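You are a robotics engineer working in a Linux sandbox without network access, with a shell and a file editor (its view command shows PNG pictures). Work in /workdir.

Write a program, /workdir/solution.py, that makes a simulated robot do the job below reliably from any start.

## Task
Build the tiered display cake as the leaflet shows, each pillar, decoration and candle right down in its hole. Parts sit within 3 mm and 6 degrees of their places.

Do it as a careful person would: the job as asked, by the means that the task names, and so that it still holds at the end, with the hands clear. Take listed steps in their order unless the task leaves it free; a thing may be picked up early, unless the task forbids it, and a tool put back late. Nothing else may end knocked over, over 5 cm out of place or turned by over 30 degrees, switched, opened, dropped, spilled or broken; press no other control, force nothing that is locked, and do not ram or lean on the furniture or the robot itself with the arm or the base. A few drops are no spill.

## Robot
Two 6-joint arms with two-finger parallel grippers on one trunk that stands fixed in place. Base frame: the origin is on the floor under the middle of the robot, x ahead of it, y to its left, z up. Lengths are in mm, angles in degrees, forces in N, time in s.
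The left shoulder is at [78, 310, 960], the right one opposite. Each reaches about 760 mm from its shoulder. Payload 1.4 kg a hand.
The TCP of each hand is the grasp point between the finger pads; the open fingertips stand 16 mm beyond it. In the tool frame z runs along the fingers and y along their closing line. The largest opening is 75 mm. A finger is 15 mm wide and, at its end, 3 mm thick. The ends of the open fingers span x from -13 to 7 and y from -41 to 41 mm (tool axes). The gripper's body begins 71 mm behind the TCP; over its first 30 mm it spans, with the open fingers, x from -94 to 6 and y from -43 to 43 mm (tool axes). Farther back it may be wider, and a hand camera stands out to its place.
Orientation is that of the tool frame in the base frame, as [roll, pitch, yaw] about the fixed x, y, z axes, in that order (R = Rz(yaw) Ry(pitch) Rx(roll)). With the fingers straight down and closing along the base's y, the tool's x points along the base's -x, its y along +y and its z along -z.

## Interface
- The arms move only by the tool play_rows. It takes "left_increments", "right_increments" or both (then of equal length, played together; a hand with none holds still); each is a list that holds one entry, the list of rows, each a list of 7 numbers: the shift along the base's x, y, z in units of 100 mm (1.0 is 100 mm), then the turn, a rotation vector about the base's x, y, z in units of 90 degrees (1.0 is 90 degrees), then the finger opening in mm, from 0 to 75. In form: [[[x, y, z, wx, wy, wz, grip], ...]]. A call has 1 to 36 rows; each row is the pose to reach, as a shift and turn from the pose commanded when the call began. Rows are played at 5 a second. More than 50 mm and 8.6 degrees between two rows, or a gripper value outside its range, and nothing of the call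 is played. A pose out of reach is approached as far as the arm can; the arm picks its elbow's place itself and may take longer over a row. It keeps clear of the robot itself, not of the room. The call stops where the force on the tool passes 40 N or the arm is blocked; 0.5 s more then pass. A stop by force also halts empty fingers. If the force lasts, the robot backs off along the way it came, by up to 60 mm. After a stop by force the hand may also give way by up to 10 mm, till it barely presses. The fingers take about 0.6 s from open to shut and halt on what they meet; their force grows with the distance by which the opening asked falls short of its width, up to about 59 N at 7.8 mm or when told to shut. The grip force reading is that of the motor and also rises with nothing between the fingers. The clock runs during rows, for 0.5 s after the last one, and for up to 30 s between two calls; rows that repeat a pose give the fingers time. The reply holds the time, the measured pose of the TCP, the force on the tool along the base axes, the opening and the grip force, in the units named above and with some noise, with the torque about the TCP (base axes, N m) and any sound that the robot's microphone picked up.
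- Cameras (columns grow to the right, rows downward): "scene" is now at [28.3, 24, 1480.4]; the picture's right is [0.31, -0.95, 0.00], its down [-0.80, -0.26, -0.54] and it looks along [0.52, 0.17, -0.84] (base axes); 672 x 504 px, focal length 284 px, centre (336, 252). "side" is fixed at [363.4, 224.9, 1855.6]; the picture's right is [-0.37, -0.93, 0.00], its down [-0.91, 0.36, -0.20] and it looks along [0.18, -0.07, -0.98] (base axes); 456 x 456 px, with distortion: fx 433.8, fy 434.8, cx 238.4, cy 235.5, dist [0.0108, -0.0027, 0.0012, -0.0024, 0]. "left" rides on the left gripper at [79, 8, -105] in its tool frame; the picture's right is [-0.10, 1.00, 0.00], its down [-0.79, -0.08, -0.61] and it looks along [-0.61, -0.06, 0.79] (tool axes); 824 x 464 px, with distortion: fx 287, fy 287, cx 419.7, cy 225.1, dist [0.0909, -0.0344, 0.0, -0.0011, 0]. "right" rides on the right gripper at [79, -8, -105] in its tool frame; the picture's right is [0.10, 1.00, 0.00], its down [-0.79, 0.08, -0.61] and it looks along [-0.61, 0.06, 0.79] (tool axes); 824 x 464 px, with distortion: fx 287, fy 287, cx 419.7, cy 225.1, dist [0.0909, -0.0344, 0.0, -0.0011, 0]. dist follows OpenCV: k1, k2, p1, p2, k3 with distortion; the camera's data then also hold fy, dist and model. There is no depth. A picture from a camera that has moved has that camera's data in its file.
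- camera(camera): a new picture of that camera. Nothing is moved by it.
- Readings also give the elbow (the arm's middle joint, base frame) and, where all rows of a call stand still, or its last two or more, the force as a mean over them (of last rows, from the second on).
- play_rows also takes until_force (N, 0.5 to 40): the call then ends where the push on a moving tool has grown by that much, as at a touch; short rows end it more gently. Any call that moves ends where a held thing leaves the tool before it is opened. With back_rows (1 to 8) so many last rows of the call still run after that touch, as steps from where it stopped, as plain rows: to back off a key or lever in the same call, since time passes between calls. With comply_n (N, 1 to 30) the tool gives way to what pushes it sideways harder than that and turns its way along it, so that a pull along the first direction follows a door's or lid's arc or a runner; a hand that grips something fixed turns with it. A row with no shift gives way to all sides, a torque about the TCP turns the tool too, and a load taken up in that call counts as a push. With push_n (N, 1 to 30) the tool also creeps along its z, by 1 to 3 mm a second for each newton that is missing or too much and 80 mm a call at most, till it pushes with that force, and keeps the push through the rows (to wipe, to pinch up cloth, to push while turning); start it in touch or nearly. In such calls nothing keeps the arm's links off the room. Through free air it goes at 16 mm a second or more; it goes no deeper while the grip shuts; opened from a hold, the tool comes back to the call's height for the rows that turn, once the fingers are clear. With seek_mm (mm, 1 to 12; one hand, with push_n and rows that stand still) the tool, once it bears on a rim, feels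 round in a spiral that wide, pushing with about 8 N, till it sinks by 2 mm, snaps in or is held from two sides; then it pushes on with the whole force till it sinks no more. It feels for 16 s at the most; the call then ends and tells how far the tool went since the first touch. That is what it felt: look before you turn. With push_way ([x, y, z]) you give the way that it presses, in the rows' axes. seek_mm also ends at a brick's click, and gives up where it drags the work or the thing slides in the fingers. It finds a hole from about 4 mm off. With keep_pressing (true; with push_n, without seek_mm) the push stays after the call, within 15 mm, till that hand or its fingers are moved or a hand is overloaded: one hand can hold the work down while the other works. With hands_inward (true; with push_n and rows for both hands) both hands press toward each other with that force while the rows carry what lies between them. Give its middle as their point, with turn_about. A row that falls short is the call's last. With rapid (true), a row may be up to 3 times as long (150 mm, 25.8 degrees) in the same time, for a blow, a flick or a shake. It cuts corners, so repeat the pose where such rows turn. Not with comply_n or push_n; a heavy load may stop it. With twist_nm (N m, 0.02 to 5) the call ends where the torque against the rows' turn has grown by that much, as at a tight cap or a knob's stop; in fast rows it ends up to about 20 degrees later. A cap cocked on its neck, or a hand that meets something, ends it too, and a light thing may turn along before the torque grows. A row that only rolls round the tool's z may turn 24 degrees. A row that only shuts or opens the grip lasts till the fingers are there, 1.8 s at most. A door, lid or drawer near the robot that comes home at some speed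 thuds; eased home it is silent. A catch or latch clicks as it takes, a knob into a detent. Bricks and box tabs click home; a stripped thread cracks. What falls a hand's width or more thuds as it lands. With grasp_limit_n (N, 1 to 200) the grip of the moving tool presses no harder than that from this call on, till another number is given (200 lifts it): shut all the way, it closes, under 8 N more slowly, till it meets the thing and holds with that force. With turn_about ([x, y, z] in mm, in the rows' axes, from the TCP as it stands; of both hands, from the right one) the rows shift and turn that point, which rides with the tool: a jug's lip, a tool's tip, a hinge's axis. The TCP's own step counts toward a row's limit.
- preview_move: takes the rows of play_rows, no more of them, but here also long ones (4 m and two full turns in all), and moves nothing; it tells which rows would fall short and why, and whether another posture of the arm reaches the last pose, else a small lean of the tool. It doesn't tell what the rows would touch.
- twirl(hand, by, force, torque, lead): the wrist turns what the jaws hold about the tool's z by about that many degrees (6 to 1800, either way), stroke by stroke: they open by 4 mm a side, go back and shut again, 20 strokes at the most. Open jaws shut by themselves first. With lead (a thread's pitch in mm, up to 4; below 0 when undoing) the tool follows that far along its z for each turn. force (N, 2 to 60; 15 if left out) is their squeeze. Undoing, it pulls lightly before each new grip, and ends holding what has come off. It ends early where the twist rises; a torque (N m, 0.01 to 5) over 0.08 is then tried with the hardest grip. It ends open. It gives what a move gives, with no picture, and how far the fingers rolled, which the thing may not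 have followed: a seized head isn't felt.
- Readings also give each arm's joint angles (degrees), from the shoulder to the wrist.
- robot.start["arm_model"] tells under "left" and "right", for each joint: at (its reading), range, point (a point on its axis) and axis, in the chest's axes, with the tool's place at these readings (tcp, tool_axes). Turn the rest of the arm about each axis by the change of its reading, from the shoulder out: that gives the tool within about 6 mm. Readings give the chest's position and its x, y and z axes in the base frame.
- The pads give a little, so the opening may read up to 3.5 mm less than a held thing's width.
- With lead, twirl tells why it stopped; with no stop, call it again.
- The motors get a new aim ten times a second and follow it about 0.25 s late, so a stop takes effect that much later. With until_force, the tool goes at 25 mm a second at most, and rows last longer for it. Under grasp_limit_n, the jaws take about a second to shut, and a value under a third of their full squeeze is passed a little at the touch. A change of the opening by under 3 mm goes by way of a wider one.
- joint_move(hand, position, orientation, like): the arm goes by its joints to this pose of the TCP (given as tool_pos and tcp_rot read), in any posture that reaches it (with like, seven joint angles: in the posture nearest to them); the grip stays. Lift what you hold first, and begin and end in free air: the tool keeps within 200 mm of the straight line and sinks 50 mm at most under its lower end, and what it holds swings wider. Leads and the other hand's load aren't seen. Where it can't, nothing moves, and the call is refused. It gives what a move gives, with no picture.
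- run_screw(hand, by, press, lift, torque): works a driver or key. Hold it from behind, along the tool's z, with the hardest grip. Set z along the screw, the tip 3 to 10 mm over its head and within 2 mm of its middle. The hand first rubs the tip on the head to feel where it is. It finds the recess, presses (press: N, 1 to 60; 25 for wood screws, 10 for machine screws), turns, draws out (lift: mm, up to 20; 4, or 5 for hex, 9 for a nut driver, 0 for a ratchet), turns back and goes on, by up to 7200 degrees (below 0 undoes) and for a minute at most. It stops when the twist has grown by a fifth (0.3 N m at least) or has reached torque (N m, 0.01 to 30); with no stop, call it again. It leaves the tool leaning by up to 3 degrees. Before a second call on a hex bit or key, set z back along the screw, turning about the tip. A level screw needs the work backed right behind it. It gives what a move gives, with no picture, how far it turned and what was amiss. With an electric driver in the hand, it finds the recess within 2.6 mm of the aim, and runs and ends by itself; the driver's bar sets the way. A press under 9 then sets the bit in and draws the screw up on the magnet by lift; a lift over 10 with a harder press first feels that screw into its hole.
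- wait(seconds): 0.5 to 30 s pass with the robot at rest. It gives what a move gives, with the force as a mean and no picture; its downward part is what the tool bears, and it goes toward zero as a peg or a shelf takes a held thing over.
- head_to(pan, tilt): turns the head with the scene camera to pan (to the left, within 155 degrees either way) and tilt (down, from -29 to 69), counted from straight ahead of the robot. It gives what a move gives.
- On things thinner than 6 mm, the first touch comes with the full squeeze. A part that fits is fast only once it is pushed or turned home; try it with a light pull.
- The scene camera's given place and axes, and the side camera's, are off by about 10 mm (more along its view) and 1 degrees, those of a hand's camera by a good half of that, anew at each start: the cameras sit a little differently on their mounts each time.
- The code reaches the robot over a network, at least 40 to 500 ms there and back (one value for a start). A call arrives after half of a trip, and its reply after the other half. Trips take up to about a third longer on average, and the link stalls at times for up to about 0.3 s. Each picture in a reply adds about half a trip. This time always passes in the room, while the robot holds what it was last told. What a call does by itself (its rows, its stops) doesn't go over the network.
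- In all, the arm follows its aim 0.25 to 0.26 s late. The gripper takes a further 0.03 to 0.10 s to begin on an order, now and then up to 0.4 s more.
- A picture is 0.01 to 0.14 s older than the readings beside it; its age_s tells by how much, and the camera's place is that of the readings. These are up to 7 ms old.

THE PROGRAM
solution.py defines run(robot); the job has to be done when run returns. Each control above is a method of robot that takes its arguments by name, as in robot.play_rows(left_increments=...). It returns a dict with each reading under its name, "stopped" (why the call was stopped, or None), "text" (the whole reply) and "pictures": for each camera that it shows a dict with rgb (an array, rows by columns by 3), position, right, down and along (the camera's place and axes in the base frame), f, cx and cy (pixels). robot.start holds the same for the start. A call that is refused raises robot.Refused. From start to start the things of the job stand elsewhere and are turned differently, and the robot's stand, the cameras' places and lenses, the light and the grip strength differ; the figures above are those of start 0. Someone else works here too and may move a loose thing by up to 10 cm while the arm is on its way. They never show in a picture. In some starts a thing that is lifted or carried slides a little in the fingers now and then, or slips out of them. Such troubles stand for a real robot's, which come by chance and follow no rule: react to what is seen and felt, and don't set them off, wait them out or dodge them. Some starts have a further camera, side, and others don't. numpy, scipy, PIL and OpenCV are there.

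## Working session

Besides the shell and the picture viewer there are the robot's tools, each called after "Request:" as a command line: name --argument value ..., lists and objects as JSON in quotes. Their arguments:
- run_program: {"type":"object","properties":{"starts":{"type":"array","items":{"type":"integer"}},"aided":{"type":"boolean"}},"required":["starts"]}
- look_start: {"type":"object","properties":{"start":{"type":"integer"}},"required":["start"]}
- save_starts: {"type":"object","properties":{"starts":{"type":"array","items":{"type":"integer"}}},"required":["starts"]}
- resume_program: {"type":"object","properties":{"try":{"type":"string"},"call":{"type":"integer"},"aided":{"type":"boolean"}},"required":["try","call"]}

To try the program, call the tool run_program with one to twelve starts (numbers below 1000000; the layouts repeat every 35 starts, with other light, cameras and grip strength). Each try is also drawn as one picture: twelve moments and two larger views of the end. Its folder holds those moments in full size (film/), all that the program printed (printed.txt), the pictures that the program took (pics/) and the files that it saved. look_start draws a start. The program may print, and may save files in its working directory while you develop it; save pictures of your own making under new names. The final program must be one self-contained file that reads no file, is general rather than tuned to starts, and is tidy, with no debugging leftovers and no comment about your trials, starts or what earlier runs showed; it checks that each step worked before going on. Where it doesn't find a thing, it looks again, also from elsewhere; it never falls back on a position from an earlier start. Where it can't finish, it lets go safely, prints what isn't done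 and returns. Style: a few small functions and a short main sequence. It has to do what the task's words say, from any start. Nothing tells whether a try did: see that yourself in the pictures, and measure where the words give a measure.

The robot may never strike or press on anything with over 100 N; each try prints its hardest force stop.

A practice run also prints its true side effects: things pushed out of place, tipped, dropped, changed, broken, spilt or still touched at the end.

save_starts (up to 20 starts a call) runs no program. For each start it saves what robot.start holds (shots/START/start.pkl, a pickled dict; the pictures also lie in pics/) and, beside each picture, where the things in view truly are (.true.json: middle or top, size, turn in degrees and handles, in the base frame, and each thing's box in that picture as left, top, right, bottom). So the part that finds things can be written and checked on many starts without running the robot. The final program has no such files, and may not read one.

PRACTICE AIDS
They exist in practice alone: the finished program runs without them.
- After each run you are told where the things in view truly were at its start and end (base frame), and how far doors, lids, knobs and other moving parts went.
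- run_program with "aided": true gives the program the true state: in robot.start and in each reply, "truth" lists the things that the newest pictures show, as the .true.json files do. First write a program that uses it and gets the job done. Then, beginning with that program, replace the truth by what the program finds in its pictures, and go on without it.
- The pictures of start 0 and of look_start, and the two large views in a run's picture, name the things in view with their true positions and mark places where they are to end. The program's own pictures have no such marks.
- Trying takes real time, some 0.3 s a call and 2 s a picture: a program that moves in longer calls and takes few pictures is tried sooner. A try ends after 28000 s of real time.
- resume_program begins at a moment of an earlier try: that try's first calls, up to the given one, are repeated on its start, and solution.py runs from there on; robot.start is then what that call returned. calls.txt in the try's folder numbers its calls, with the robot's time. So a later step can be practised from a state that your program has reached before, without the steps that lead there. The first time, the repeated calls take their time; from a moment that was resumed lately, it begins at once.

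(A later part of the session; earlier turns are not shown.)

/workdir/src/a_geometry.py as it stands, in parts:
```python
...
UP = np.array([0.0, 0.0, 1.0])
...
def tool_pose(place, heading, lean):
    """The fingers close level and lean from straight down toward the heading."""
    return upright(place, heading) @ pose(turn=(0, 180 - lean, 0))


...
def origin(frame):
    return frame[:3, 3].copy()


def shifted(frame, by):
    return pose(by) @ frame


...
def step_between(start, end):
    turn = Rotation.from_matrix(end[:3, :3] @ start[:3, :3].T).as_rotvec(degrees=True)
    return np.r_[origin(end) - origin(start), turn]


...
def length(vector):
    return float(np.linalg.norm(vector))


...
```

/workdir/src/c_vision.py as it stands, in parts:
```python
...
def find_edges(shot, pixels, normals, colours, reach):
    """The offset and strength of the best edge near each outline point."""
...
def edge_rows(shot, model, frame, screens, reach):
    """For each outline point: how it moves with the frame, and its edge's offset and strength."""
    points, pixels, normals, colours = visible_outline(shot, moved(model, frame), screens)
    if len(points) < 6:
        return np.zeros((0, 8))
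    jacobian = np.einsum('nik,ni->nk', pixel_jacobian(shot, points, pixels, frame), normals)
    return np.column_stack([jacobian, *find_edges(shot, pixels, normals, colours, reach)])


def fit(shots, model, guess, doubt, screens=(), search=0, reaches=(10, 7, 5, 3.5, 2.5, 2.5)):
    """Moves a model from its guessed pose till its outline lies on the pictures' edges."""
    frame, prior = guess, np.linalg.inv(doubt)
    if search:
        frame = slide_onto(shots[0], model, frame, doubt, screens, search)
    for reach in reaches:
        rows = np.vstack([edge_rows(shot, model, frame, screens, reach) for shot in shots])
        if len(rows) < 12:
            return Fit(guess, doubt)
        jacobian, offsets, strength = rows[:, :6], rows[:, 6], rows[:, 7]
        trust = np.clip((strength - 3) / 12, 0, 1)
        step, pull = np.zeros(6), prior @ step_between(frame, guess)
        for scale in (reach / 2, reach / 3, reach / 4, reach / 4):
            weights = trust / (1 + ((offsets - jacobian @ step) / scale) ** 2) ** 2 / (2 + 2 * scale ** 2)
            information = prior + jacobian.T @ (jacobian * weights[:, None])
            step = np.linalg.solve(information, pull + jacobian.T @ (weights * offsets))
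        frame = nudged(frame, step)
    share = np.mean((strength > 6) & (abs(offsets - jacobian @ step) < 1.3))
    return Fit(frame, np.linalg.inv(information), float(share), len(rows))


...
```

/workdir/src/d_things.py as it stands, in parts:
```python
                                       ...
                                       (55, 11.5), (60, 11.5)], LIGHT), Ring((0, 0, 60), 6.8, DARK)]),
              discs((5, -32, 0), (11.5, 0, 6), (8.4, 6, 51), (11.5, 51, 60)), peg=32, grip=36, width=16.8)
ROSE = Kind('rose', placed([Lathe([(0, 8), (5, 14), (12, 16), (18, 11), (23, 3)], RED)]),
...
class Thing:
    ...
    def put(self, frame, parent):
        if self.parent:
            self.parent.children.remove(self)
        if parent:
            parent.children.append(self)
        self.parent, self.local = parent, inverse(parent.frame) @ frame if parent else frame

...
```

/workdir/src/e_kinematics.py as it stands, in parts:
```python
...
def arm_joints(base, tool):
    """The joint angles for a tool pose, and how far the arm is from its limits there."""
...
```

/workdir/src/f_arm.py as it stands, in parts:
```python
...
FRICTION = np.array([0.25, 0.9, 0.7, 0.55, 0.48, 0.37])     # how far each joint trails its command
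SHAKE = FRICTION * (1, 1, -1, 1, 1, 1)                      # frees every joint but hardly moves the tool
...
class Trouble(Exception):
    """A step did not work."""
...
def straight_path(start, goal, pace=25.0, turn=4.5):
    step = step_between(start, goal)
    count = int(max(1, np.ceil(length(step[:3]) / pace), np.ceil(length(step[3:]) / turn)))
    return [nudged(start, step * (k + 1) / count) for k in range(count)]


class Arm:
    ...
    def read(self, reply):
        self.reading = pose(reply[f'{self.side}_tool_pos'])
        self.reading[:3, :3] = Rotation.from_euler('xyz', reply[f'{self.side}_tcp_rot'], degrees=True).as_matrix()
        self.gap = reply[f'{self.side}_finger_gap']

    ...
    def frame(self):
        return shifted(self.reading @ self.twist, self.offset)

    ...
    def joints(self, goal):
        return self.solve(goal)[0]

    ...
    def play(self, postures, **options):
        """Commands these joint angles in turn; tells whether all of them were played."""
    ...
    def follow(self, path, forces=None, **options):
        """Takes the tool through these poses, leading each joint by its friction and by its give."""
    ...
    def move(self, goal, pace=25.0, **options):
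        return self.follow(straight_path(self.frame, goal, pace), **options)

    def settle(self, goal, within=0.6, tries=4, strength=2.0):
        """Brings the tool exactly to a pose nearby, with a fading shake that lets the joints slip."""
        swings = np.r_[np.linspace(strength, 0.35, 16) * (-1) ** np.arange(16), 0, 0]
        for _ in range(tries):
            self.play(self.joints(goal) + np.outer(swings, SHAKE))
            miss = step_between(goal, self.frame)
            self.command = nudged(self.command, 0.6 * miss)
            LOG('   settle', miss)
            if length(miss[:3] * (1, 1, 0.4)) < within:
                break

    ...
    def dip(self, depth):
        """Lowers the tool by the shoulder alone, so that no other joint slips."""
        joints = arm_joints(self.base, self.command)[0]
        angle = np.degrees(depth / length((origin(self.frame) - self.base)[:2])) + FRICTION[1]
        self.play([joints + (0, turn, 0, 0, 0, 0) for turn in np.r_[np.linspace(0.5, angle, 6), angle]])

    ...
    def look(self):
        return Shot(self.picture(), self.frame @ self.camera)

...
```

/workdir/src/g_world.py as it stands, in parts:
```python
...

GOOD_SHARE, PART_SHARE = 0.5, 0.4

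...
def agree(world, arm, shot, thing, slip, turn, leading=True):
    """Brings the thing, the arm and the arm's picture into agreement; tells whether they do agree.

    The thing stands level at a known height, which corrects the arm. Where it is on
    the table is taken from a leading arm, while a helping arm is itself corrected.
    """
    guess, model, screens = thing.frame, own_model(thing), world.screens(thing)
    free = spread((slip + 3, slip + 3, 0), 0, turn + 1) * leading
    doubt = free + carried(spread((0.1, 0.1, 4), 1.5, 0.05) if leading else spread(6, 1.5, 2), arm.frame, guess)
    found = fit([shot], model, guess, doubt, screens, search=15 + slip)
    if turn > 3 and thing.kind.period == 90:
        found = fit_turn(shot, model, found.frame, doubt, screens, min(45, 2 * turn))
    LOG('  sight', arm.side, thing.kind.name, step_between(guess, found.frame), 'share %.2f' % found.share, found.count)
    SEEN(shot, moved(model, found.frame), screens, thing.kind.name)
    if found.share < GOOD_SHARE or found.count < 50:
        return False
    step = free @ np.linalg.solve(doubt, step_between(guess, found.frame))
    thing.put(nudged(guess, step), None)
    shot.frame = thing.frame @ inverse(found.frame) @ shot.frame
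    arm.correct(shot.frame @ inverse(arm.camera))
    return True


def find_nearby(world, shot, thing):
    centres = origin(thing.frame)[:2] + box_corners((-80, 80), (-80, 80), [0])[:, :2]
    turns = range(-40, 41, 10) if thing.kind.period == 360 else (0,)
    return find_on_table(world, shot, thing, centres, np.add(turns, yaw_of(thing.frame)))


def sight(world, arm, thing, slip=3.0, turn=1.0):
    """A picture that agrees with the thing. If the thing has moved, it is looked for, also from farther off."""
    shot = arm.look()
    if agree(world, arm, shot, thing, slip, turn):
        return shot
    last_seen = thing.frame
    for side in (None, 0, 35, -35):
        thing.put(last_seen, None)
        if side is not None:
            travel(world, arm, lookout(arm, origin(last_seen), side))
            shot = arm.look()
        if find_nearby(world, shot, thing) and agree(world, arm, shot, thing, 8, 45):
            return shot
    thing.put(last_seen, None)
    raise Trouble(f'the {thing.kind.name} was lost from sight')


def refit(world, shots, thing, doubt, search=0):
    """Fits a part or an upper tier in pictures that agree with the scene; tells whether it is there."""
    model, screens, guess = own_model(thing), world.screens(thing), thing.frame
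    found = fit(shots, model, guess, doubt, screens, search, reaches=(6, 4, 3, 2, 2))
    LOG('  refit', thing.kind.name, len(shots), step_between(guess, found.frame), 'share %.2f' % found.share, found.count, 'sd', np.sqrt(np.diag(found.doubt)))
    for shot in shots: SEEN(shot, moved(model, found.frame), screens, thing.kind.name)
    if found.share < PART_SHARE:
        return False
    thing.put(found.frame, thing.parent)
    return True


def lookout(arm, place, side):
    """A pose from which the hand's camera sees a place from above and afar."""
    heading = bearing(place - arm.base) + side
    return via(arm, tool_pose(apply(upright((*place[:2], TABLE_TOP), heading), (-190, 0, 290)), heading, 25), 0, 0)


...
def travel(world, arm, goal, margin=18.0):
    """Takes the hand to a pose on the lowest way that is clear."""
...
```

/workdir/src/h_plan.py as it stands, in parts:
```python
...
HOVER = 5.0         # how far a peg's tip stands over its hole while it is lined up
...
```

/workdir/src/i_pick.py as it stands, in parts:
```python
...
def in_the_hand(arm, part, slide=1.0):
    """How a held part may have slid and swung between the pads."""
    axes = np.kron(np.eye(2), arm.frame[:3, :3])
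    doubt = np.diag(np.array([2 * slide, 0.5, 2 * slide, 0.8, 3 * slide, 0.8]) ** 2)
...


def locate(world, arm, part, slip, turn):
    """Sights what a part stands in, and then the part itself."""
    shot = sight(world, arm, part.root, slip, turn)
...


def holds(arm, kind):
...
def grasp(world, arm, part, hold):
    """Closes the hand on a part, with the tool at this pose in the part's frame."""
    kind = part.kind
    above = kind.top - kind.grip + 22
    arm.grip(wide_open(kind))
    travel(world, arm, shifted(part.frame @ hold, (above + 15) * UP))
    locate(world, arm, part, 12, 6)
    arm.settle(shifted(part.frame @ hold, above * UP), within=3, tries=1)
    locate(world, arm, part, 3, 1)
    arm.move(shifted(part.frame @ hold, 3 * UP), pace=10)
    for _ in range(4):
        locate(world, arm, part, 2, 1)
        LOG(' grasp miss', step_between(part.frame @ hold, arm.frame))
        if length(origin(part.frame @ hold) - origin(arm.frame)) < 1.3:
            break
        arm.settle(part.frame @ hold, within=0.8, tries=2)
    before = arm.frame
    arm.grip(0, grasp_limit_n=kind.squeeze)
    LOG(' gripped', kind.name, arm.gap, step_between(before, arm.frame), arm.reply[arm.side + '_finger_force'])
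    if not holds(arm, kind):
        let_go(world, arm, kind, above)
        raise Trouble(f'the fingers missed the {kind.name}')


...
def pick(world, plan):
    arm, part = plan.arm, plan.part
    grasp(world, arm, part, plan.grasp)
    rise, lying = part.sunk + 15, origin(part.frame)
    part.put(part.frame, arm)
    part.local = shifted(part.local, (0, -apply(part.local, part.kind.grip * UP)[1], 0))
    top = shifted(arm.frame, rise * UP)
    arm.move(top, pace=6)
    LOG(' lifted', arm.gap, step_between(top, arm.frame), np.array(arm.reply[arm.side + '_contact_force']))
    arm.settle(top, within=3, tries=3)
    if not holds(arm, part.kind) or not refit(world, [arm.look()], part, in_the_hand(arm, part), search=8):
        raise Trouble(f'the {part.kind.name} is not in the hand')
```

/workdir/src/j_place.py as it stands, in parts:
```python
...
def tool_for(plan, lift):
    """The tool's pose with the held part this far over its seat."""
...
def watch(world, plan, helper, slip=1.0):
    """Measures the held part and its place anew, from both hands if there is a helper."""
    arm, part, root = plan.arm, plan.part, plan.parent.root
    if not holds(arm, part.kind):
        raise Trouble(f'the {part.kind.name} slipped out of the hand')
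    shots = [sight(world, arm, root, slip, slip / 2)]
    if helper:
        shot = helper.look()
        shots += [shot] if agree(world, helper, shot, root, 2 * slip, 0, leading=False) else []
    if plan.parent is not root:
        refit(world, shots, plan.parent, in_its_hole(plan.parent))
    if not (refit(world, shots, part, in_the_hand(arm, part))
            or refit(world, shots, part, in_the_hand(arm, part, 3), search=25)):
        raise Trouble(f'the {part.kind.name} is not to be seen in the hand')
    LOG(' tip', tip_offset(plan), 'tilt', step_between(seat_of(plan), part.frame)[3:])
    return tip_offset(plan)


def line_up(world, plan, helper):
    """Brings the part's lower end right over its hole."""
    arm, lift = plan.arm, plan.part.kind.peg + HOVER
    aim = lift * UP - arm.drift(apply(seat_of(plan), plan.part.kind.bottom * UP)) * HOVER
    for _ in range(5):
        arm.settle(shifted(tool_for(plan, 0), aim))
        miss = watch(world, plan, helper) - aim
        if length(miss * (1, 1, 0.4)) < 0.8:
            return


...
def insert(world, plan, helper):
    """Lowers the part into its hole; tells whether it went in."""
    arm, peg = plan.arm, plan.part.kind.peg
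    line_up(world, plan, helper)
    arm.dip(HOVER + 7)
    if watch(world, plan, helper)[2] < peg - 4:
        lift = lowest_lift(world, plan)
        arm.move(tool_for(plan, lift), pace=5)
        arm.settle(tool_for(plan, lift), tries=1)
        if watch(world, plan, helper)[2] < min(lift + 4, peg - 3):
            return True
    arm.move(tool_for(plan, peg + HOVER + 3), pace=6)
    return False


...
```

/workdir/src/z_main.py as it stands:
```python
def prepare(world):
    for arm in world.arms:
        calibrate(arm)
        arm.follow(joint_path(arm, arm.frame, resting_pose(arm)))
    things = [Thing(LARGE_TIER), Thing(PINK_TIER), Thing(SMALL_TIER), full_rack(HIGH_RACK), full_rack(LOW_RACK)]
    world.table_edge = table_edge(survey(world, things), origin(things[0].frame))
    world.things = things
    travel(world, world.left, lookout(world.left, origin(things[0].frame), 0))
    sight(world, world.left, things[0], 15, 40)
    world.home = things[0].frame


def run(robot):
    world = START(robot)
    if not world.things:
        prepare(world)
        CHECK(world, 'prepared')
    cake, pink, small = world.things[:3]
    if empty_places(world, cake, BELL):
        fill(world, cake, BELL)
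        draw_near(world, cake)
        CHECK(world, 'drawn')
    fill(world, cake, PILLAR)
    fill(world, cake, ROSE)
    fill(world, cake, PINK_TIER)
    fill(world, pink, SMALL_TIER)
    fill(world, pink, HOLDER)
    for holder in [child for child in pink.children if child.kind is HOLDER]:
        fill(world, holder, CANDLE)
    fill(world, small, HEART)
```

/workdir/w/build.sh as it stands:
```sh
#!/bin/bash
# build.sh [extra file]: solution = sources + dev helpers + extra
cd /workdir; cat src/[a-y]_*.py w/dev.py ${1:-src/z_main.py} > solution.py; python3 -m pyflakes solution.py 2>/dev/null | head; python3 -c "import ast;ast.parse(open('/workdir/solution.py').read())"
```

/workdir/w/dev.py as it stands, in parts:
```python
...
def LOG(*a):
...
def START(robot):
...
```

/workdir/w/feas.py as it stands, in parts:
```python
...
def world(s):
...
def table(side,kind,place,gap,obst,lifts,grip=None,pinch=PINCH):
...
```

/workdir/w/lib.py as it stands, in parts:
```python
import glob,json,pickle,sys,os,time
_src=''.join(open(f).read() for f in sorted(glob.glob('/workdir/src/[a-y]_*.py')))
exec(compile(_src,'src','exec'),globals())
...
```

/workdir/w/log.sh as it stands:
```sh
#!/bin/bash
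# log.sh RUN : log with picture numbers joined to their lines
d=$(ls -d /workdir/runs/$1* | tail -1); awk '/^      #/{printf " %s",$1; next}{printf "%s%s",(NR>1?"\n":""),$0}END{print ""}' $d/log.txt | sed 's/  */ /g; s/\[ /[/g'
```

View /workdir/w/a.png

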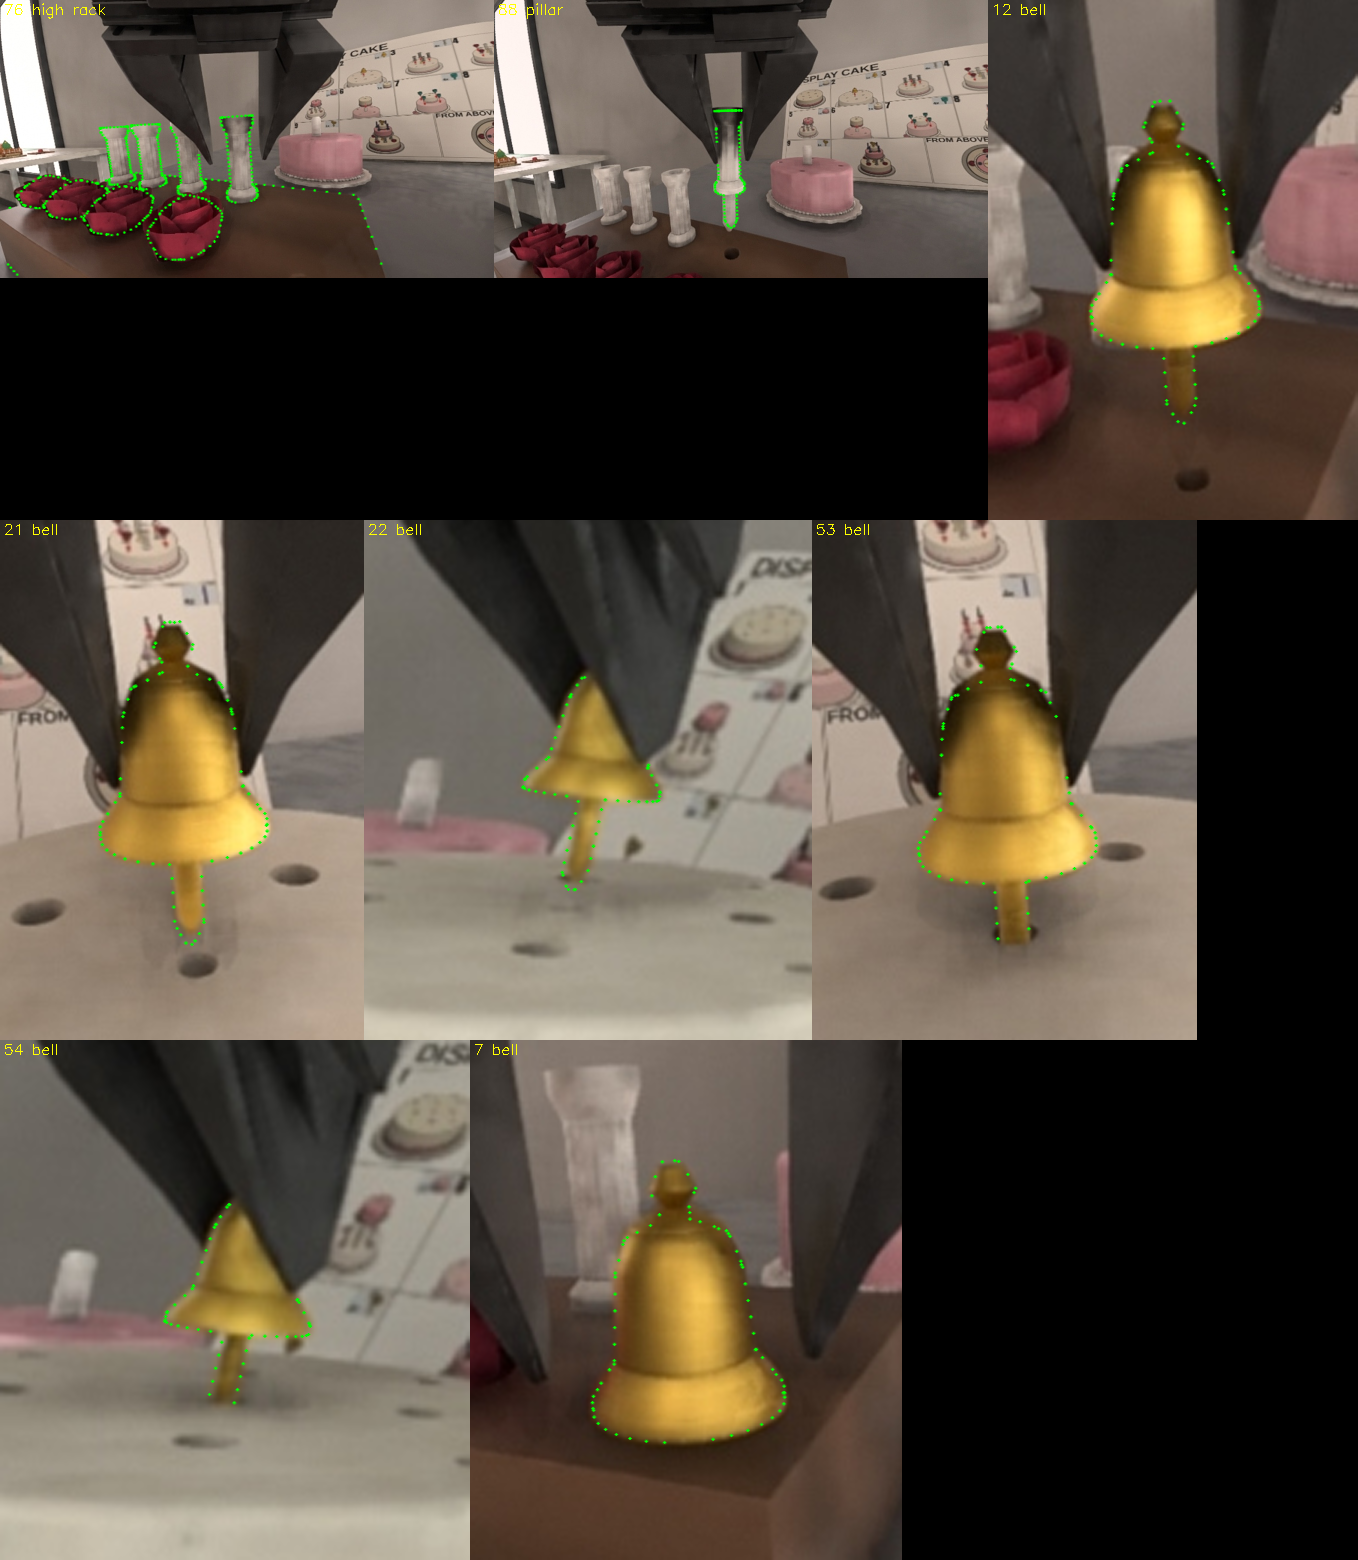

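```bash
cd /workdir && for d in runs/009_*; do ls -l --time-style=full-iso $d/solution.py $d/calls.txt $d/film.png | awk '{print $7,$9}'; tail -1 $d/calls.txt; done; ls -l --time-style=full-iso runs/018_start0/{solution.py,calls.txt,film.png,seen0001.pkl,seen0088.pkl}| awk '{print $7,$9}'; du -sh runs; df -h /workdir | tail -1; nproc; sed -n 10,40p runs/018_start0/calls.txt | tr '\n' ';'
```

```text
00:00:00.000000000 runs/009_start0/calls.txt
00:00:00.000000000 runs/009_start0/film.png
17:45:55.468594449 runs/009_start0/solution.py
35 53.7 s camera
00:00:00.000000000 runs/009_start6/calls.txt
00:00:00.000000000 runs/009_start6/film.png
17:45:52.998153043 runs/009_start6/solution.py
35 56.8 s camera
00:00:00.000000000 runs/009_start9/calls.txt
00:00:00.000000000 runs/009_start9/film.png
17:45:52.820278096 runs/009_start9/solution.py
35 42.5 s camera
00:00:00.000000000 runs/018_start0/calls.txt
00:00:00.000000000 runs/018_start0/film.png
19:22:38.178891232 runs/018_start0/seen0001.pkl
19:27:52.456985909 runs/018_start0/seen0088.pkl
19:21:59.800136211 runs/018_start0/solution.py
398M	runs
/dev/vda        252G  2.0G   80G   3% /
2
10 41.4 s camera;11 46.0 s play_rows;12 49.9 s play_rows;13 50.3 s camera;14 55.1 s play_rows;15 55.4 s camera;16 57.9 s play_rows;17 58.3 s camera;18 63.4 s play_rows;19 67.8 s play_rows;20 68.2 s camera;21 73.1 s play_rows;22 77.5 s play_rows;23 77.9 s camera;24 81.3 s play_rows;25 83.8 s play_rows;26 88.2 s play_rows;27 88.6 s camera;28 93.0 s play_rows;29 93.3 s camera;30 95.3 s play_rows;31 102.5 s play_rows;32 102.9 s camera;33 103.7 s camera;34 108.6 s play_rows;35 113.0 s play_rows;36 117.5 s play_rows;37 122.0 s play_rows;38 122.3 s camera;39 123.0 s camera;40 127.8 s play_rows;
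```

```bash
cd /workdir && cat > w/x.py <<'EOF'
def run(robot):
    W=START(robot); a=W.left; rng=np.random.default_rng(0)
    for P in (tool_pose((470,200,960),-15,45),tool_pose((560,330,940),20,25)):
        a.move(P)
        for back,nb,nf in ((2.6,2,3),(3.2,2,5)):
            lag=None
            for k in range(6):
                g=shifted(P,rng.uniform(-2.5,2.5,3)); q=a.joints(g); way=np.where(a.joints(shifted(g,-10*UP))<q-0.02,-1,1)*FRICTION
                if lag is None: lag=way
                t=_CLK[0]; a.play([q+lag-way*s for s in [back]*nb+list(np.linspace(1.2,0,nf))+[0]])
                lag=arm_joints(a.base,a.command)[0]-a.joints(a.frame)
                LOG('B',back,step_between(g,a.frame),'lag*10',lag*10,_CLK[0]-t)
            for d in (4,8,16):
                g2=shifted(g,-d*UP); a.play([a.joints(shifted(g,-x*UP))+lag for x in np.linspace(d/2 if d>4 else 0,d,3)[1:]]+[a.joints(g2)+lag]); LOG('  down',d,step_between(g2,a.frame))
            r=a.reading; a.read(robot.wait(seconds=3)); LOG('  creep',step_between(r,a.reading))
EOF
w/build.sh w/x.py
```

```text
(no output)
```

Request:
run_program --starts '[0,4]'

```text
start 0: the program ran to its end; ended at 95 s after 42 calls; force stops 0; side effects: none; picture: runs/019_start0/film.png
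truly, at the start (base frame, mm): large cake tier middle [548.0, 180.0, 781.0], turned -94.0 degrees; cake pillar middle [504.0, 609.0, 796.0], turned -92.0 degrees; sugar rose middle [448.0, 611.0, 781.0], turned -92.0 degrees; candle holder middle [478.0, -231.0, 765.0], turned -91.0 degrees; cake candle middle [534.0, -232.0, 780.0], turned -91.0 degrees; cake pillar middle [503.0, 559.0, 796.0], turned -92.0 degrees; sugar rose middle [447.0, 561.0, 781.0], turned -92.0 degrees; candle holder middle [479.0, -181.0, 765.0], turned -91.0 degrees; cake candle middle [535.0, -182.0, 780.0], turned -91.0 degrees; cake pillar middle [501.0, 509.0, 796.0], turned -92.0 degrees; sugar rose middle [445.0, 511.0, 781.0], turned -92.0 degrees; candle holder middle [480.0, -131.0, 765.0], turned -91.0 degrees; cake candle middle [536.0, -132.0, 780.0], turned -91.0 degrees; cake pillar middle [500.0, 459.0, 796.0], turned -92.0 degrees; sugar rose middle [444.0, 461.0, 781.0], turned -92.0 degrees; candle holder middle [481.0, -81.0, 765.0], turned -91.0 degrees
truly, at the end (base frame, mm): large cake tier middle [548.0, 180.0, 781.0], turned -94.0 degrees; cake pillar middle [504.0, 609.0, 796.0], turned -92.0 degrees; sugar rose middle [448.0, 611.0, 781.0], turned -92.0 degrees; candle holder middle [478.0, -231.0, 765.0], turned -91.0 degrees; cake candle middle [534.0, -232.0, 780.0], turned -91.0 degrees; cake pillar middle [503.0, 559.0, 796.0], turned -92.0 degrees; sugar rose middle [447.0, 561.0, 781.0], turned -92.0 degrees; candle holder middle [479.0, -181.0, 765.0], turned -91.0 degrees; cake candle middle [535.0, -182.0, 780.0], turned -91.0 degrees; cake pillar middle [501.0, 509.0, 796.0], turned -92.0 degrees; sugar rose middle [445.0, 511.0, 781.0],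 turned -92.0 degrees; candle holder middle [480.0, -131.0, 765.0], turned -91.0 degrees; cake candle middle [536.0, -132.0, 780.0], turned -91.0 degrees; cake pillar middle [500.0, 459.0, 796.0], turned -92.0 degrees; sugar rose middle [444.0, 461.0, 781.0], turned -92.0 degrees; candle holder middle [481.0, -81.0, 765.0], turned -91.0 degrees

start 4: the program ran to its end; ended at 93 s after 42 calls; force stops 0; side effects: none; picture: runs/019_start4/film.png
truly, at the start (base frame, mm): large cake tier middle [540.0, 197.0, 781.0], turned -89.0 degrees; cake pillar middle [449.0, 560.0, 796.0], turned -89.0 degrees; sugar rose middle [393.0, 559.0, 781.0], turned -89.0 degrees; candle holder middle [462.0, -255.0, 765.0], turned -91.0 degrees; cake candle middle [518.0, -256.0, 780.0], turned -91.0 degrees; cake pillar middle [450.0, 510.0, 796.0], turned -89.0 degrees; sugar rose middle [394.0, 509.0, 781.0], turned -89.0 degrees; candle holder middle [463.0, -205.0, 765.0], turned -91.0 degrees; cake candle middle [519.0, -206.0, 780.0], turned -91.0 degrees; cake pillar middle [450.0, 460.0, 796.0], turned -89.0 degrees; sugar rose middle [394.0, 459.0, 781.0], turned -89.0 degrees; candle holder middle [463.0, -155.0, 765.0], turned -91.0 degrees; cake candle middle [519.0, -156.0, 780.0], turned -91.0 degrees; cake pillar middle [451.0, 410.0, 796.0], turned -89.0 degrees; sugar rose middle [395.0, 409.0, 781.0], turned -89.0 degrees; candle holder middle [464.0, -105.0, 765.0], turned -91.0 degrees
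truly, at the end (base frame, mm): large cake tier middle [540.0, 197.0, 781.0], turned -89.0 degrees; cake pillar middle [449.0, 560.0, 796.0], turned -89.0 degrees; sugar rose middle [393.0, 559.0, 781.0], turned -89.0 degrees; candle holder middle [462.0, -255.0, 765.0], turned -91.0 degrees; cake candle middle [518.0, -256.0, 780.0], turned -91.0 degrees; cake pillar middle [450.0, 510.0, 796.0], turned -89.0 degrees; sugar rose middle [394.0, 509.0, 781.0], turned -89.0 degrees; candle holder middle [463.0, -205.0, 765.0], turned -91.0 degrees; cake candle middle [519.0, -206.0, 780.0], turned -91.0 degrees; cake pillar middle [450.0, 460.0, 796.0], turned -89.0 degrees; sugar rose middle [394.0, 459.0, 781.0], turned -89.0 degrees; candle holder middle [463.0, -155.0, 765.0], turned -91.0 degrees; cake candle middle [519.0, -156.0, 780.0], turned -91.0 degrees; cake pillar middle [451.0, 410.0, 796.0], turned -89.0 degrees; sugar rose middle [395.0, 409.0, 781.0], turned -89.0 degrees; candle holder middle [464.0, -105.0, 765.0], turned -91.0 degrees
```

```bash
cd /workdir && w/log.sh 019_start0; w/log.sh 019_start4 | head -20
```

```text
B 2.60 [0.9 0.5 -2.9 0.3 0.3 -0.1] lag*10 [2.2 3.3 8.7 -5.4 4.1 1.2] 2.20
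B 2.60 [-0.2 0.4 0.4 -0.1 0.0 0.2] lag*10 [1.3 4.1 8.8 -6.4 4.6 2.7] 2.00
B 2.60 [-1.1 0.7 -1.8 0.1 -0.1 -0.3] lag*10 [0.6 6.4 1.6 -0.4 5.9 -0.5] 2.10
B 2.60 [-0.3 -0.5 1.0 -0.2 0.1 0.2] lag*10 [1.0 7.2 2.9 -2.6 5.8 2.6] 2.10
B 2.60 [1.0 1.2 0.6 0.2 -0.2 0.2] lag*10 [0.3 6.7 4.2 -2.3 3.0 1.4] 2.00
B 2.60 [0.5 -3.0 -1.4 -0.1 0.4 -0.3] lag*10 [3.4 0.8 9.5 -5.8 4.4 2.8] 2.10
 down 4 [-1.1 1.5 -3.7 0.1 0.6 0.2]
 down 8 [-1.2 1.3 -2.4 0.1 0.4 0.2]
 down 16 [-1.4 2.0 -0.6 -0.0 -0.1 0.2]
 creep [-0.2 0.1 -0.4 0.0 0.0 0.0]
B 3.20 [1.1 0.1 -3.9 0.1 0.3 0.1] lag*10 [2.4 2.7 6.3 -1.4 3.8 3.6] 6.40
B 3.20 [-1.9 0.5 -2.0 0.0 0.3 -0.1] lag*10 [1.8 3.9 1.8 -1.3 5.1 3.1] 2.40
B 3.20 [1.9 1.1 2.0 0.1 -0.4 0.0] lag*10 [0.2 4.0 4.2 0.3 4.8 0.6] 2.50
B 3.20 [-0.9 -0.8 0.2 -0.2 0.2 0.1] lag*10 [1.2 5.0 4.3 -1.8 5.0 3.5] 2.50
B 3.20 [-0.7 1.4 -1.6 0.1 0.1 0.1] lag*10 [-0.2 5.7 0.3 0.4 5.0 2.4] 2.50
B 3.20 [-1.5 -0.4 0.8 0.1 0.1 -0.1] lag*10 [1.1 8.5 -0.1 -2.9 4.4 1.9] 2.50
 down 4 [0.5 -0.5 0.2 0.1 -0.0 -0.0]
 down 8 [0.6 -0.4 0.0 0.1 0.1 -0.0]
 down 16 [0.2 -0.4 0.2 0.1 -0.0 -0.0]
 creep [-0.2 0.2 -0.4 0.0 0.1 0.0]
B 2.60 [-0.5 1.0 -3.9 0.1 0.5 -0.1] lag*10 [1.8 -12.5 5.1 -4.5 4.1 1.8] 2.10
B 2.60 [-1.3 1.4 -2.2 -0.1 0.3 0.2] lag*10 [-0.2 -12.2 0.3 -2.8 4.9 2.1] 2.10
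B 2.60 [1.5 -1.2 2.0 -0.0 -0.4 0.1] lag*10 [1.2 -11.7 3.1 -2.1 4.3 4.7] 2.00
B 2.60 [-0.9 -0.5 -0.0 -0.2 0.2 -0.0] lag*10 [1.2 -11.2 2.6 -3.8 5.8 4.9] 2.10
B 2.60 [1.0 -0.2 -2.0 0.1 0.1 -0.5] lag*10 [1.4 -14.8 4.2 -2.5 7.1 0.7] 2.00
B 2.60 [0.7 0.1 3.1 0.1 -0.3 0.3] lag*10 [1.8 -14.1 9.4 -5.9 4.9 3.4] 2.10
 down 4 [-1.0 1.6 0.0 0.3 0.1 -0.1]
 down 8 [-1.1 1.4 -0.4 0.2 0.2 -0.1]
 down 16 [-1.9 1.4 -1.6 0.2 0.3 -0.1]
 creep [-0.1 0.1 0.1 0.1 0.0 0.0]
B 3.20 [-0.3 0.8 -4.4 -0.0 0.6 0.1] lag*10 [1.5 -15.4 9.3 -7.6 5.0 3.6] 6.30
B 3.20 [-0.6 0.8 0.6 0.2 -0.3 0.0] lag*10 [1.1 -10.7 2.1 -2.5 3.3 2.9] 2.40
B 3.20 [1.7 0.0 0.4 0.1 -0.4 0.3] lag*10 [1.4 -10.9 2.5 1.0 1.8 5.4] 2.50
B 3.20 [-0.7 -1.3 0.4 -0.3 0.4 -0.2] lag*10 [2.0 -14.3 10.3 -7.8 4.7 4.6] 2.60
B 3.20 [-1.3 0.5 0.8 0.1 -0.2 -0.2] lag*10 [1.4 -8.1 1.3 -2.7 5.2 2.0] 2.50
B 3.20 [1.6 1.2 -1.3 -0.1 0.1 0.3] lag*10 [-0.2 -13.7 7.9 -4.5 5.9 3.4] 2.50
 down 4 [-2.3 0.1 0.7 -0.0 0.3 -0.2]
 down 8 [-3.0 0.5 -0.3 0.1 0.3 -0.1]
 down 16 [-0.3 0.1 3.7 0.1 -0.2 -0.2]
 creep [-0.1 0.0 0.0 0.0 0.0 0.0]
B 2.60 [-0.1 0.6 -3.9 0.3 0.2 0.0] lag*10 [2.6 5.4 3.4 -1.3 3.1 2.3] 2.00
B 2.60 [-0.9 0.0 -1.8 0.1 0.1 -0.0] lag*10 [3.2 5.7 -0.5 1.3 2.4 2.0] 2.10
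B 2.60 [0.7 -0.5 1.4 -0.1 0.0 -0.0] lag*10 [3.1 4.8 3.8 -2.0 3.7 2.6] 2.10
B 2.60 [0.7 0.6 0.1 0.1 -0.0 0.1] lag*10 [2.3 3.6 5.2 -2.3 3.3 2.0] 2.10
B 2.60 [0.3 2.2 -0.2 0.1 0.2 0.3] lag*10 [-0.5 2.7 6.7 -4.9 2.8 1.5] 2.10
B 2.60 [-1.7 -2.0 0.7 -0.3 -0.0 -0.3] lag*10 [1.5 6.2 4.1 -4.8 5.4 2.9] 2.00
 down 4 [0.3 0.5 -0.2 0.2 -0.1 0.0]
 down 8 [0.3 0.6 -0.2 0.2 -0.2 0.0]
 down 16 [-0.2 0.8 -1.3 0.2 -0.1 0.0]
 creep [-0.1 0.1 -0.3 0.0 0.1 -0.0]
B 3.20 [-1.0 0.7 -2.5 0.2 0.3 0.1] lag*10 [2.8 7.5 4.8 -5.9 2.5 3.8] 6.30
B 3.20 [0.3 0.2 -2.5 -0.1 0.2 -0.2] lag*10 [1.0 4.4 3.4 -3.4 6.4 1.8] 2.40
B 3.20 [0.7 0.2 0.3 0.1 -0.1 0.0] lag*10 [1.2 3.8 4.2 -2.6 5.0 1.3] 2.40
B 3.20 [-1.2 -0.7 -0.7 0.0 0.1 -0.0] lag*10 [2.9 5.0 2.0 -2.5 3.8 2.4] 2.50
B 3.20 [-0.1 -0.1 1.3 -0.2 -0.0 0.2] lag*10 [2.7 6.5 2.8 -3.9 4.1 5.1] 2.40
B 3.20 [1.2 0.8 -1.1 0.3 -0.1 -0.1] lag*10 [1.9 3.9 3.2 -1.6 3.5 1.8] 2.60
 down 4 [0.9 0.9 2.1 0.3 0.0 -0.0]
 down 8 [0.9 1.1 1.9 0.4 0.2 -0.0]
 down 16 [0.3 0.7 1.0 0.4 0.2 -0.0]
 creep [-0.2 0.1 -0.3 0.0 0.1 -0.0]
```

```bash
cd /workdir && cat > w/x.py <<'EOF'
def run(robot):
    W=START(robot); a=W.left; rng=np.random.default_rng(0)
    for P in (tool_pose((470,200,960),-15,45),):
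        a.move(P)
        for n,s0,s1,rep in ((16,2,.35,1),(16,3,.3,1),(26,2.2,.2,1),(9,2.5,.3,1),(16,1.4,.3,1),(9,1.7,.3,2)):
            M=[]
            for k in range(8):
                g=shifted(P,rng.uniform(-3,3,3)); sw=np.r_[np.repeat(np.linspace(s0,s1,n)*(-1)**np.arange(n),rep),0,0]
                a.play(a.joints(g)+np.outer(sw,SHAKE)); M.append(step_between(g,a.frame))
            LOG(n,s0,s1,rep,'mean',np.mean(M,0),'sd*10',10*np.std(M,0))
EOF
w/build.sh w/x.py
```

```text
(no output)
```

Request:
run_program --starts '[0,4]'

```text
start 0: the program ran to its end; ended at 227 s after 49 calls; force stops 0; side effects: none; picture: runs/020_start0/film.png
truly, at the start (base frame, mm): large cake tier middle [548.0, 180.0, 781.0], turned -94.0 degrees; cake pillar middle [504.0, 609.0, 796.0], turned -92.0 degrees; sugar rose middle [448.0, 611.0, 781.0], turned -92.0 degrees; candle holder middle [478.0, -231.0, 765.0], turned -91.0 degrees; cake candle middle [534.0, -232.0, 780.0], turned -91.0 degrees; cake pillar middle [503.0, 559.0, 796.0], turned -92.0 degrees; sugar rose middle [447.0, 561.0, 781.0], turned -92.0 degrees; candle holder middle [479.0, -181.0, 765.0], turned -91.0 degrees; cake candle middle [535.0, -182.0, 780.0], turned -91.0 degrees; cake pillar middle [501.0, 509.0, 796.0], turned -92.0 degrees; sugar rose middle [445.0, 511.0, 781.0], turned -92.0 degrees; candle holder middle [480.0, -131.0, 765.0], turned -91.0 degrees; cake candle middle [536.0, -132.0, 780.0], turned -91.0 degrees; cake pillar middle [500.0, 459.0, 796.0], turned -92.0 degrees; sugar rose middle [444.0, 461.0, 781.0], turned -92.0 degrees; candle holder middle [481.0, -81.0, 765.0], turned -91.0 degrees
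truly, at the end (base frame, mm): large cake tier middle [548.0, 180.0, 781.0], turned -94.0 degrees; cake pillar middle [504.0, 609.0, 796.0], turned -92.0 degrees; sugar rose middle [448.0, 611.0, 781.0], turned -92.0 degrees; candle holder middle [478.0, -231.0, 765.0], turned -91.0 degrees; cake candle middle [534.0, -232.0, 780.0], turned -91.0 degrees; cake pillar middle [503.0, 559.0, 796.0], turned -92.0 degrees; sugar rose middle [447.0, 561.0, 781.0], turned -92.0 degrees; candle holder middle [479.0, -181.0, 765.0], turned -91.0 degrees; cake candle middle [535.0, -182.0, 780.0], turned -91.0 degrees; cake pillar middle [501.0, 509.0, 796.0], turned -92.0 degrees; sugar rose middle [445.0, 511.0, 781.0], turned -92.0 degrees; candle holder middle [480.0, -131.0, 765.0], turned -91.0 degrees; cake candle middle [536.0, -132.0, 780.0], turned -91.0 degrees; cake pillar middle [500.0, 459.0, 796.0], turned -92.0 degrees; sugar rose middle [444.0, 461.0, 781.0], turned -92.0 degrees; candle holder middle [481.0, -81.0, 765.0], turned -91.0 degrees

start 4: the program ran to its end; ended at 225 s after 49 calls; force stops 0; side effects: none; picture: runs/020_start4/film.png
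truly, at the start (base frame, mm): large cake tier middle [540.0, 197.0, 781.0], turned -89.0 degrees; cake pillar middle [449.0, 560.0, 796.0], turned -89.0 degrees; sugar rose middle [393.0, 559.0, 781.0], turned -89.0 degrees; candle holder middle [462.0, -255.0, 765.0], turned -91.0 degrees; cake candle middle [518.0, -256.0, 780.0], turned -91.0 degrees; cake pillar middle [450.0, 510.0, 796.0], turned -89.0 degrees; sugar rose middle [394.0, 509.0, 781.0], turned -89.0 degrees; candle holder middle [463.0, -205.0, 765.0], turned -91.0 degrees; cake candle middle [519.0, -206.0, 780.0], turned -91.0 degrees; cake pillar middle [450.0, 460.0, 796.0], turned -89.0 degrees; sugar rose middle [394.0, 459.0, 781.0], turned -89.0 degrees; candle holder middle [463.0, -155.0, 765.0], turned -91.0 degrees; cake candle middle [519.0, -156.0, 780.0], turned -91.0 degrees; cake pillar middle [451.0, 410.0, 796.0], turned -89.0 degrees; sugar rose middle [395.0, 409.0, 781.0], turned -89.0 degrees; candle holder middle [464.0, -105.0, 765.0], turned -91.0 degrees
truly, at the end (base frame, mm): large cake tier middle [540.0, 197.0, 781.0], turned -89.0 degrees; cake pillar middle [449.0, 560.0, 796.0], turned -89.0 degrees; sugar rose middle [393.0, 559.0, 781.0], turned -89.0 degrees; candle holder middle [462.0, -255.0, 765.0], turned -91.0 degrees; cake candle middle [518.0, -256.0, 780.0], turned -91.0 degrees; cake pillar middle [450.0, 510.0, 796.0], turned -89.0 degrees; sugar rose middle [394.0, 509.0, 781.0], turned -89.0 degrees; candle holder middle [463.0, -205.0, 765.0], turned -91.0 degrees; cake candle middle [519.0, -206.0, 780.0], turned -91.0 degrees; cake pillar middle [450.0, 460.0, 796.0], turned -89.0 degrees; sugar rose middle [394.0, 459.0, 781.0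], turned -89.0 degrees; candle holder middle [463.0, -155.0, 765.0], turned -91.0 degrees; cake candle middle [519.0, -156.0, 780.0], turned -91.0 degrees; cake pillar middle [451.0, 410.0, 796.0], turned -89.0 degrees; sugar rose middle [395.0, 409.0, 781.0], turned -89.0 degrees; candle holder middle [464.0, -105.0, 765.0], turned -91.0 degrees
```

```bash
cd /workdir && w/log.sh 020_start0; w/log.sh 020_start4
```

```text
16 2 0.35 1 mean [0.2 0.1 -1.2 0.1 0.1 0.0] sd*10 [6.9 4.4 11.1 0.7 1.5 1.0]
16 3 0.30 1 mean [-0.9 0.3 -1.5 0.1 0.3 0.0] sd*10 [9.6 5.9 11.0 0.7 1.5 0.8]
26 2.20 0.20 1 mean [-0.7 -0.0 -1.3 0.0 0.1 -0.1] sd*10 [5.2 3.6 5.0 0.5 1.0 0.9]
9 2.50 0.30 1 mean [-0.7 -0.1 -1.8 0.1 0.3 -0.1] sd*10 [8.8 6.6 10.6 0.9 1.3 0.7]
16 1.40 0.30 1 mean [-0.6 0.4 -0.9 0.0 0.2 -0.1] sd*10 [7.1 5.9 3.3 0.3 0.7 1.0]
9 1.70 0.30 2 mean [-1.0 0.2 -1.5 0.1 0.2 -0.1] sd*10 [6.9 7.6 8.4 0.7 1.2 1.2]
16 2 0.35 1 mean [-0.2 0.1 -1.3 0.1 0.1 -0.0] sd*10 [5.5 4.6 6.0 0.7 1.1 0.6]
16 3 0.30 1 mean [-0.7 0.3 -1.4 0.1 0.2 -0.0] sd*10 [5.2 3.9 11.8 0.6 2.0 0.9]
26 2.20 0.20 1 mean [-0.4 0.0 -1.3 0.1 0.1 -0.0] sd*10 [2.9 2.8 5.4 0.8 1.4 0.6]
9 2.50 0.30 1 mean [-0.5 0.0 -1.4 0.0 0.2 -0.1] sd*10 [4.9 6.6 6.9 0.5 1.3 0.8]
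16 1.40 0.30 1 mean [-0.5 0.4 -1.2 0.1 0.2 0.0] sd*10 [8.7 6.1 8.3 0.5 2.0 0.9]
9 1.70 0.30 2 mean [-0.4 0.2 -1.3 0.1 0.2 -0.0] sd*10 [4.1 6.5 4.3 0.4 1.1 1.0]
```

```bash
cd /workdir && python3 - <<'EOF'
def sub(f,a,b,n=1):
    f='/workdir/src/'+f; s=open(f).read(); assert s.count(a)>=1,(f,a); open(f,'w').write(s.replace(a,b) if n==0 else s.replace(a,b,n))
sub('c_vision.py','''"""For each outline point: how it moves with the frame, and its edge's offset and strength."""''','''"""For each outline point: how it moves with the frame, its edge's offset and strength, and the pixels per mm."""''')
sub('c_vision.py','np.zeros((0, 8))','np.zeros((0, 9))')
sub('c_vision.py','''    return np.column_stack([jacobian, *find_edges(shot, pixels, normals, colours, reach)])''','''    scale = shot.focal[0] / ((points - shot.eye) @ shot.frame[:3, 2])
    return np.column_stack([jacobian, *find_edges(shot, pixels, normals, colours, reach), scale])''')
sub('c_vision.py','''(strength > 6) & (abs(offsets - jacobian @ step) < 1.3))''','''(strength > 5) & (abs(offsets - jacobian @ step) < np.maximum(1.3, 0.8 * rows[:, 8])))''')
sub('f_arm.py','''    def settle(self, goal, within=0.6, tries=4, strength=2.0):''','''    def settle(self, goal, within=0.9, tries=3):''')
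sub('f_arm.py','''        swings = np.r_[np.linspace(strength, 0.35, 16) * (-1) ** np.arange(16), 0, 0]''','''        count = 28 if within < 1.5 else 10
        swings = np.r_[np.linspace(2.1, 0.2, count) * (-1) ** np.arange(count), 0, 0]''')
sub('f_arm.py','0.6 * miss)','np.clip(length(miss[:3]) / 4, 0.35, 0.9) * miss)')
sub('d_things.py','peg=32, grip=36, width=16.8)','peg=32, grip=54, width=22.5)')
sub('g_world.py','GOOD_SHARE, PART_SHARE = 0.5, 0.4','GOOD_SHARE, FAIR_SHARE = 0.5, 0.35')
sub('g_world.py','found.share < PART_SHARE','found.share < FAIR_SHARE')
sub('g_world.py','''    if found.share < GOOD_SHARE or found.count < 50:''','''    if found.share < (GOOD_SHARE if slip > 5 else FAIR_SHARE) or found.count < 50:''')
s=open('/workdir/src/g_world.py').read()
a=s.index('def sight('); b=s.index('def refit(')
s=s[:a]+'''def sight(world, arm, thing, slip=3.0, turn=1.0):
    """A picture that agrees with a thing on the table."""
    shot = arm.look()
    if not agree(world, arm, shot, thing, slip, turn):
        raise Trouble(f'the {thing.kind.name} is not where it was')
    return shot


def find_again(world, arm, thing):
    """Looks for a thing round where it was, from several sides if need be."""
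    last_seen = thing.frame
    for side in (0, 35, -35):
        travel(world, arm, lookout(arm, origin(last_seen), side))
        shot = arm.look()
        if agree(world, arm, shot, thing, 15, 10) or find_nearby(world, shot, thing) and agree(world, arm, shot, thing, 8, 45):
            return
        thing.put(last_seen, None)
    raise Trouble(f'the {thing.kind.name} was not found again')


'''+s[b:]
open('/workdir/src/g_world.py','w').write(s)
s=open('/workdir/src/i_pick.py').read()
a=s.index("    arm.settle(shifted(part.frame @ hold, above"); b=s.index('    before = arm.frame')
s=s[:a]+'''    arm.follow(straight_path(arm.frame, shifted(part.frame @ hold, above * UP), 8)
               + straight_path(shifted(part.frame @ hold, above * UP), shifted(part.frame @ hold, 4 * UP), 10))
    locate(world, arm, part, 3, 1)
    arm.settle(part.frame @ hold, within=1.2)
    LOG(' grasp miss', step_between(part.frame @ hold, arm.frame))
'''+s[b:]
s=s.replace('''    rise, lying = part.sunk + 15, origin(part.frame)
''','''    rise = part.sunk + 15
''')
open('/workdir/src/i_pick.py','w').write(s)
sub('j_place.py','''        if length(miss * (1, 1, 0.4)) < 0.8:''','''        if length(miss * (1, 1, 0.3)) < 1.2:''')
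sub('j_place.py','''    arm.dip(HOVER + 7)
    if watch(world, plan, helper)[2] < peg - 4:''','''    arm.dip(HOVER + 10)
    if watch(world, plan, None)[2] < peg - 3:''')
sub('j_place.py','''        arm.settle(tool_for(plan, lift), tries=1)
        if watch(world, plan, helper)[2]''','''        arm.settle(tool_for(plan, lift), within=2, tries=1)
        if watch(world, plan, None)[2]''')
sub('z_main.py','''    travel(world, world.left, lookout(world.left, origin(things[0].frame), 0))
    sight(world, world.left, things[0], 15, 40)
''','''    travel(world, world.left, lookout(world.left, origin(things[0].frame), 0))
    sight(world, world.left, things[0], 15, 40)
''')
sub('i_pick.py','''    if not holds(arm, part.kind) or not refit(world, [arm.look()], part, in_the_hand(arm, part), search=8):
        raise''','''    refit(world, [arm.look()], part, in_the_hand(arm, part), search=8)
    if not holds(arm, part.kind):
        raise''')
sub('j_place.py','''        raise Trouble(f'the {part.kind.name} is not to be seen in the hand')''','''        LOG('UNSEEN IN HAND')''')
EOF
sed 's/^    fill(world, pink, SMALL_TIER)/    return/' src/z_main.py > w/x.py; w/resume.sh 018 96 w/x.py
```

```text
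(no output)
```

Request:
resume_program --try "018_start0" --call 96

```text
start 0: the program crashed; ended at 1082 s after 275 calls; force stops 0; side effects: dc middle is still touched; picture: runs/021_start0/film.png
truly, at the start (base frame, mm): large cake tier middle [548.0, 180.0, 781.0], turned -94.0 degrees; cake pillar middle [504.0, 609.0, 796.0], turned -92.0 degrees; sugar rose middle [448.0, 611.0, 781.0], turned -92.0 degrees; candle holder middle [478.0, -231.0, 765.0], turned -91.0 degrees; cake candle middle [534.0, -232.0, 780.0], turned -91.0 degrees; cake pillar middle [503.0, 559.0, 796.0], turned -92.0 degrees; sugar rose middle [447.0, 561.0, 781.0], turned -92.0 degrees; candle holder middle [479.0, -181.0, 765.0], turned -91.0 degrees; cake candle middle [535.0, -182.0, 780.0], turned -91.0 degrees; cake pillar middle [501.0, 509.0, 796.0], turned -92.0 degrees; sugar rose middle [445.0, 511.0, 781.0], turned -92.0 degrees; candle holder middle [480.0, -131.0, 765.0], turned -91.0 degrees; cake candle middle [536.0, -132.0, 780.0], turned -91.0 degrees; cake pillar middle [500.0, 459.0, 796.0], turned -92.0 degrees; sugar rose middle [444.0, 461.0, 781.0], turned -92.0 degrees; candle holder middle [481.0, -81.0, 765.0], turned -91.0 degrees
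truly, at the end (base frame, mm): large cake tier middle [474.0, 193.0, 781.0], turned -93.0 degrees; cake pillar middle [443.0, 227.0, 836.0], turned -141.0 degrees; sugar rose middle [550.0, 188.0, 821.0], turned -135.0 degrees; candle holder middle [478.0, -231.0, 765.0], turned -91.0 degrees; cake candle middle [534.0, -232.0, 780.0], turned -91.0 degrees; cake pillar middle [439.0, 162.0, 836.0], turned -156.0 degrees; sugar rose middle [469.0, 118.0, 821.0], turned 145.0 degrees; candle holder middle [479.0, -181.0, 765.0], turned -91.0 degrees; cake candle middle [535.0, -182.0, 780.0], turned -91.0 degrees; cake pillar middle [508.0, 224.0, 836.0], turned -140.0 degrees; sugar rose middle [398.0, 197.0, 821.0], turned -138.0 degrees; candle holder middle [480.0, -131.0, 765.0], turned -91.0 degrees; cake candle middle [536.0, -132.0, 780.0], turned -91.0 degrees; cake pillar middle [505.0, 158.0, 836.0], turned -149.0 degrees; sugar rose middle [478.0, 268.0, 821.0], turned -169.0 degrees; candle holder middle [481.0, -81.0, 765.0], turned -91.0 degrees
Traceback (most recent call last):
  File "solution.py", line 1451, in run
    fill(world, cake, PINK_TIER)
    ~~~~^^^^^^^^^^^^^^^^^^^^^^^^
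  File "solution.py", line 1360, in fill
    place(world, plan)
    ~~~~~^^^^^^^^^^^^^
  File "solution.py", line 1325, in place
    watch(world, plan, None, 12)
    ~~~~~^^^^^^^^^^^^^^^^^^^^^^^
  File "solution.py", line 1273, in watch
    shots = [sight(world, arm, root, slip, slip / 2)]
             ~~~~~^^^^^^^^^^^^^^^^^^^^^^^^^^^^^^^^^^
  File "solution.py", line 950, in sight
    raise Trouble(f'the {thing.kind.name} is not where it was')
<run_path>.Trouble: the large tier is not where it was
```

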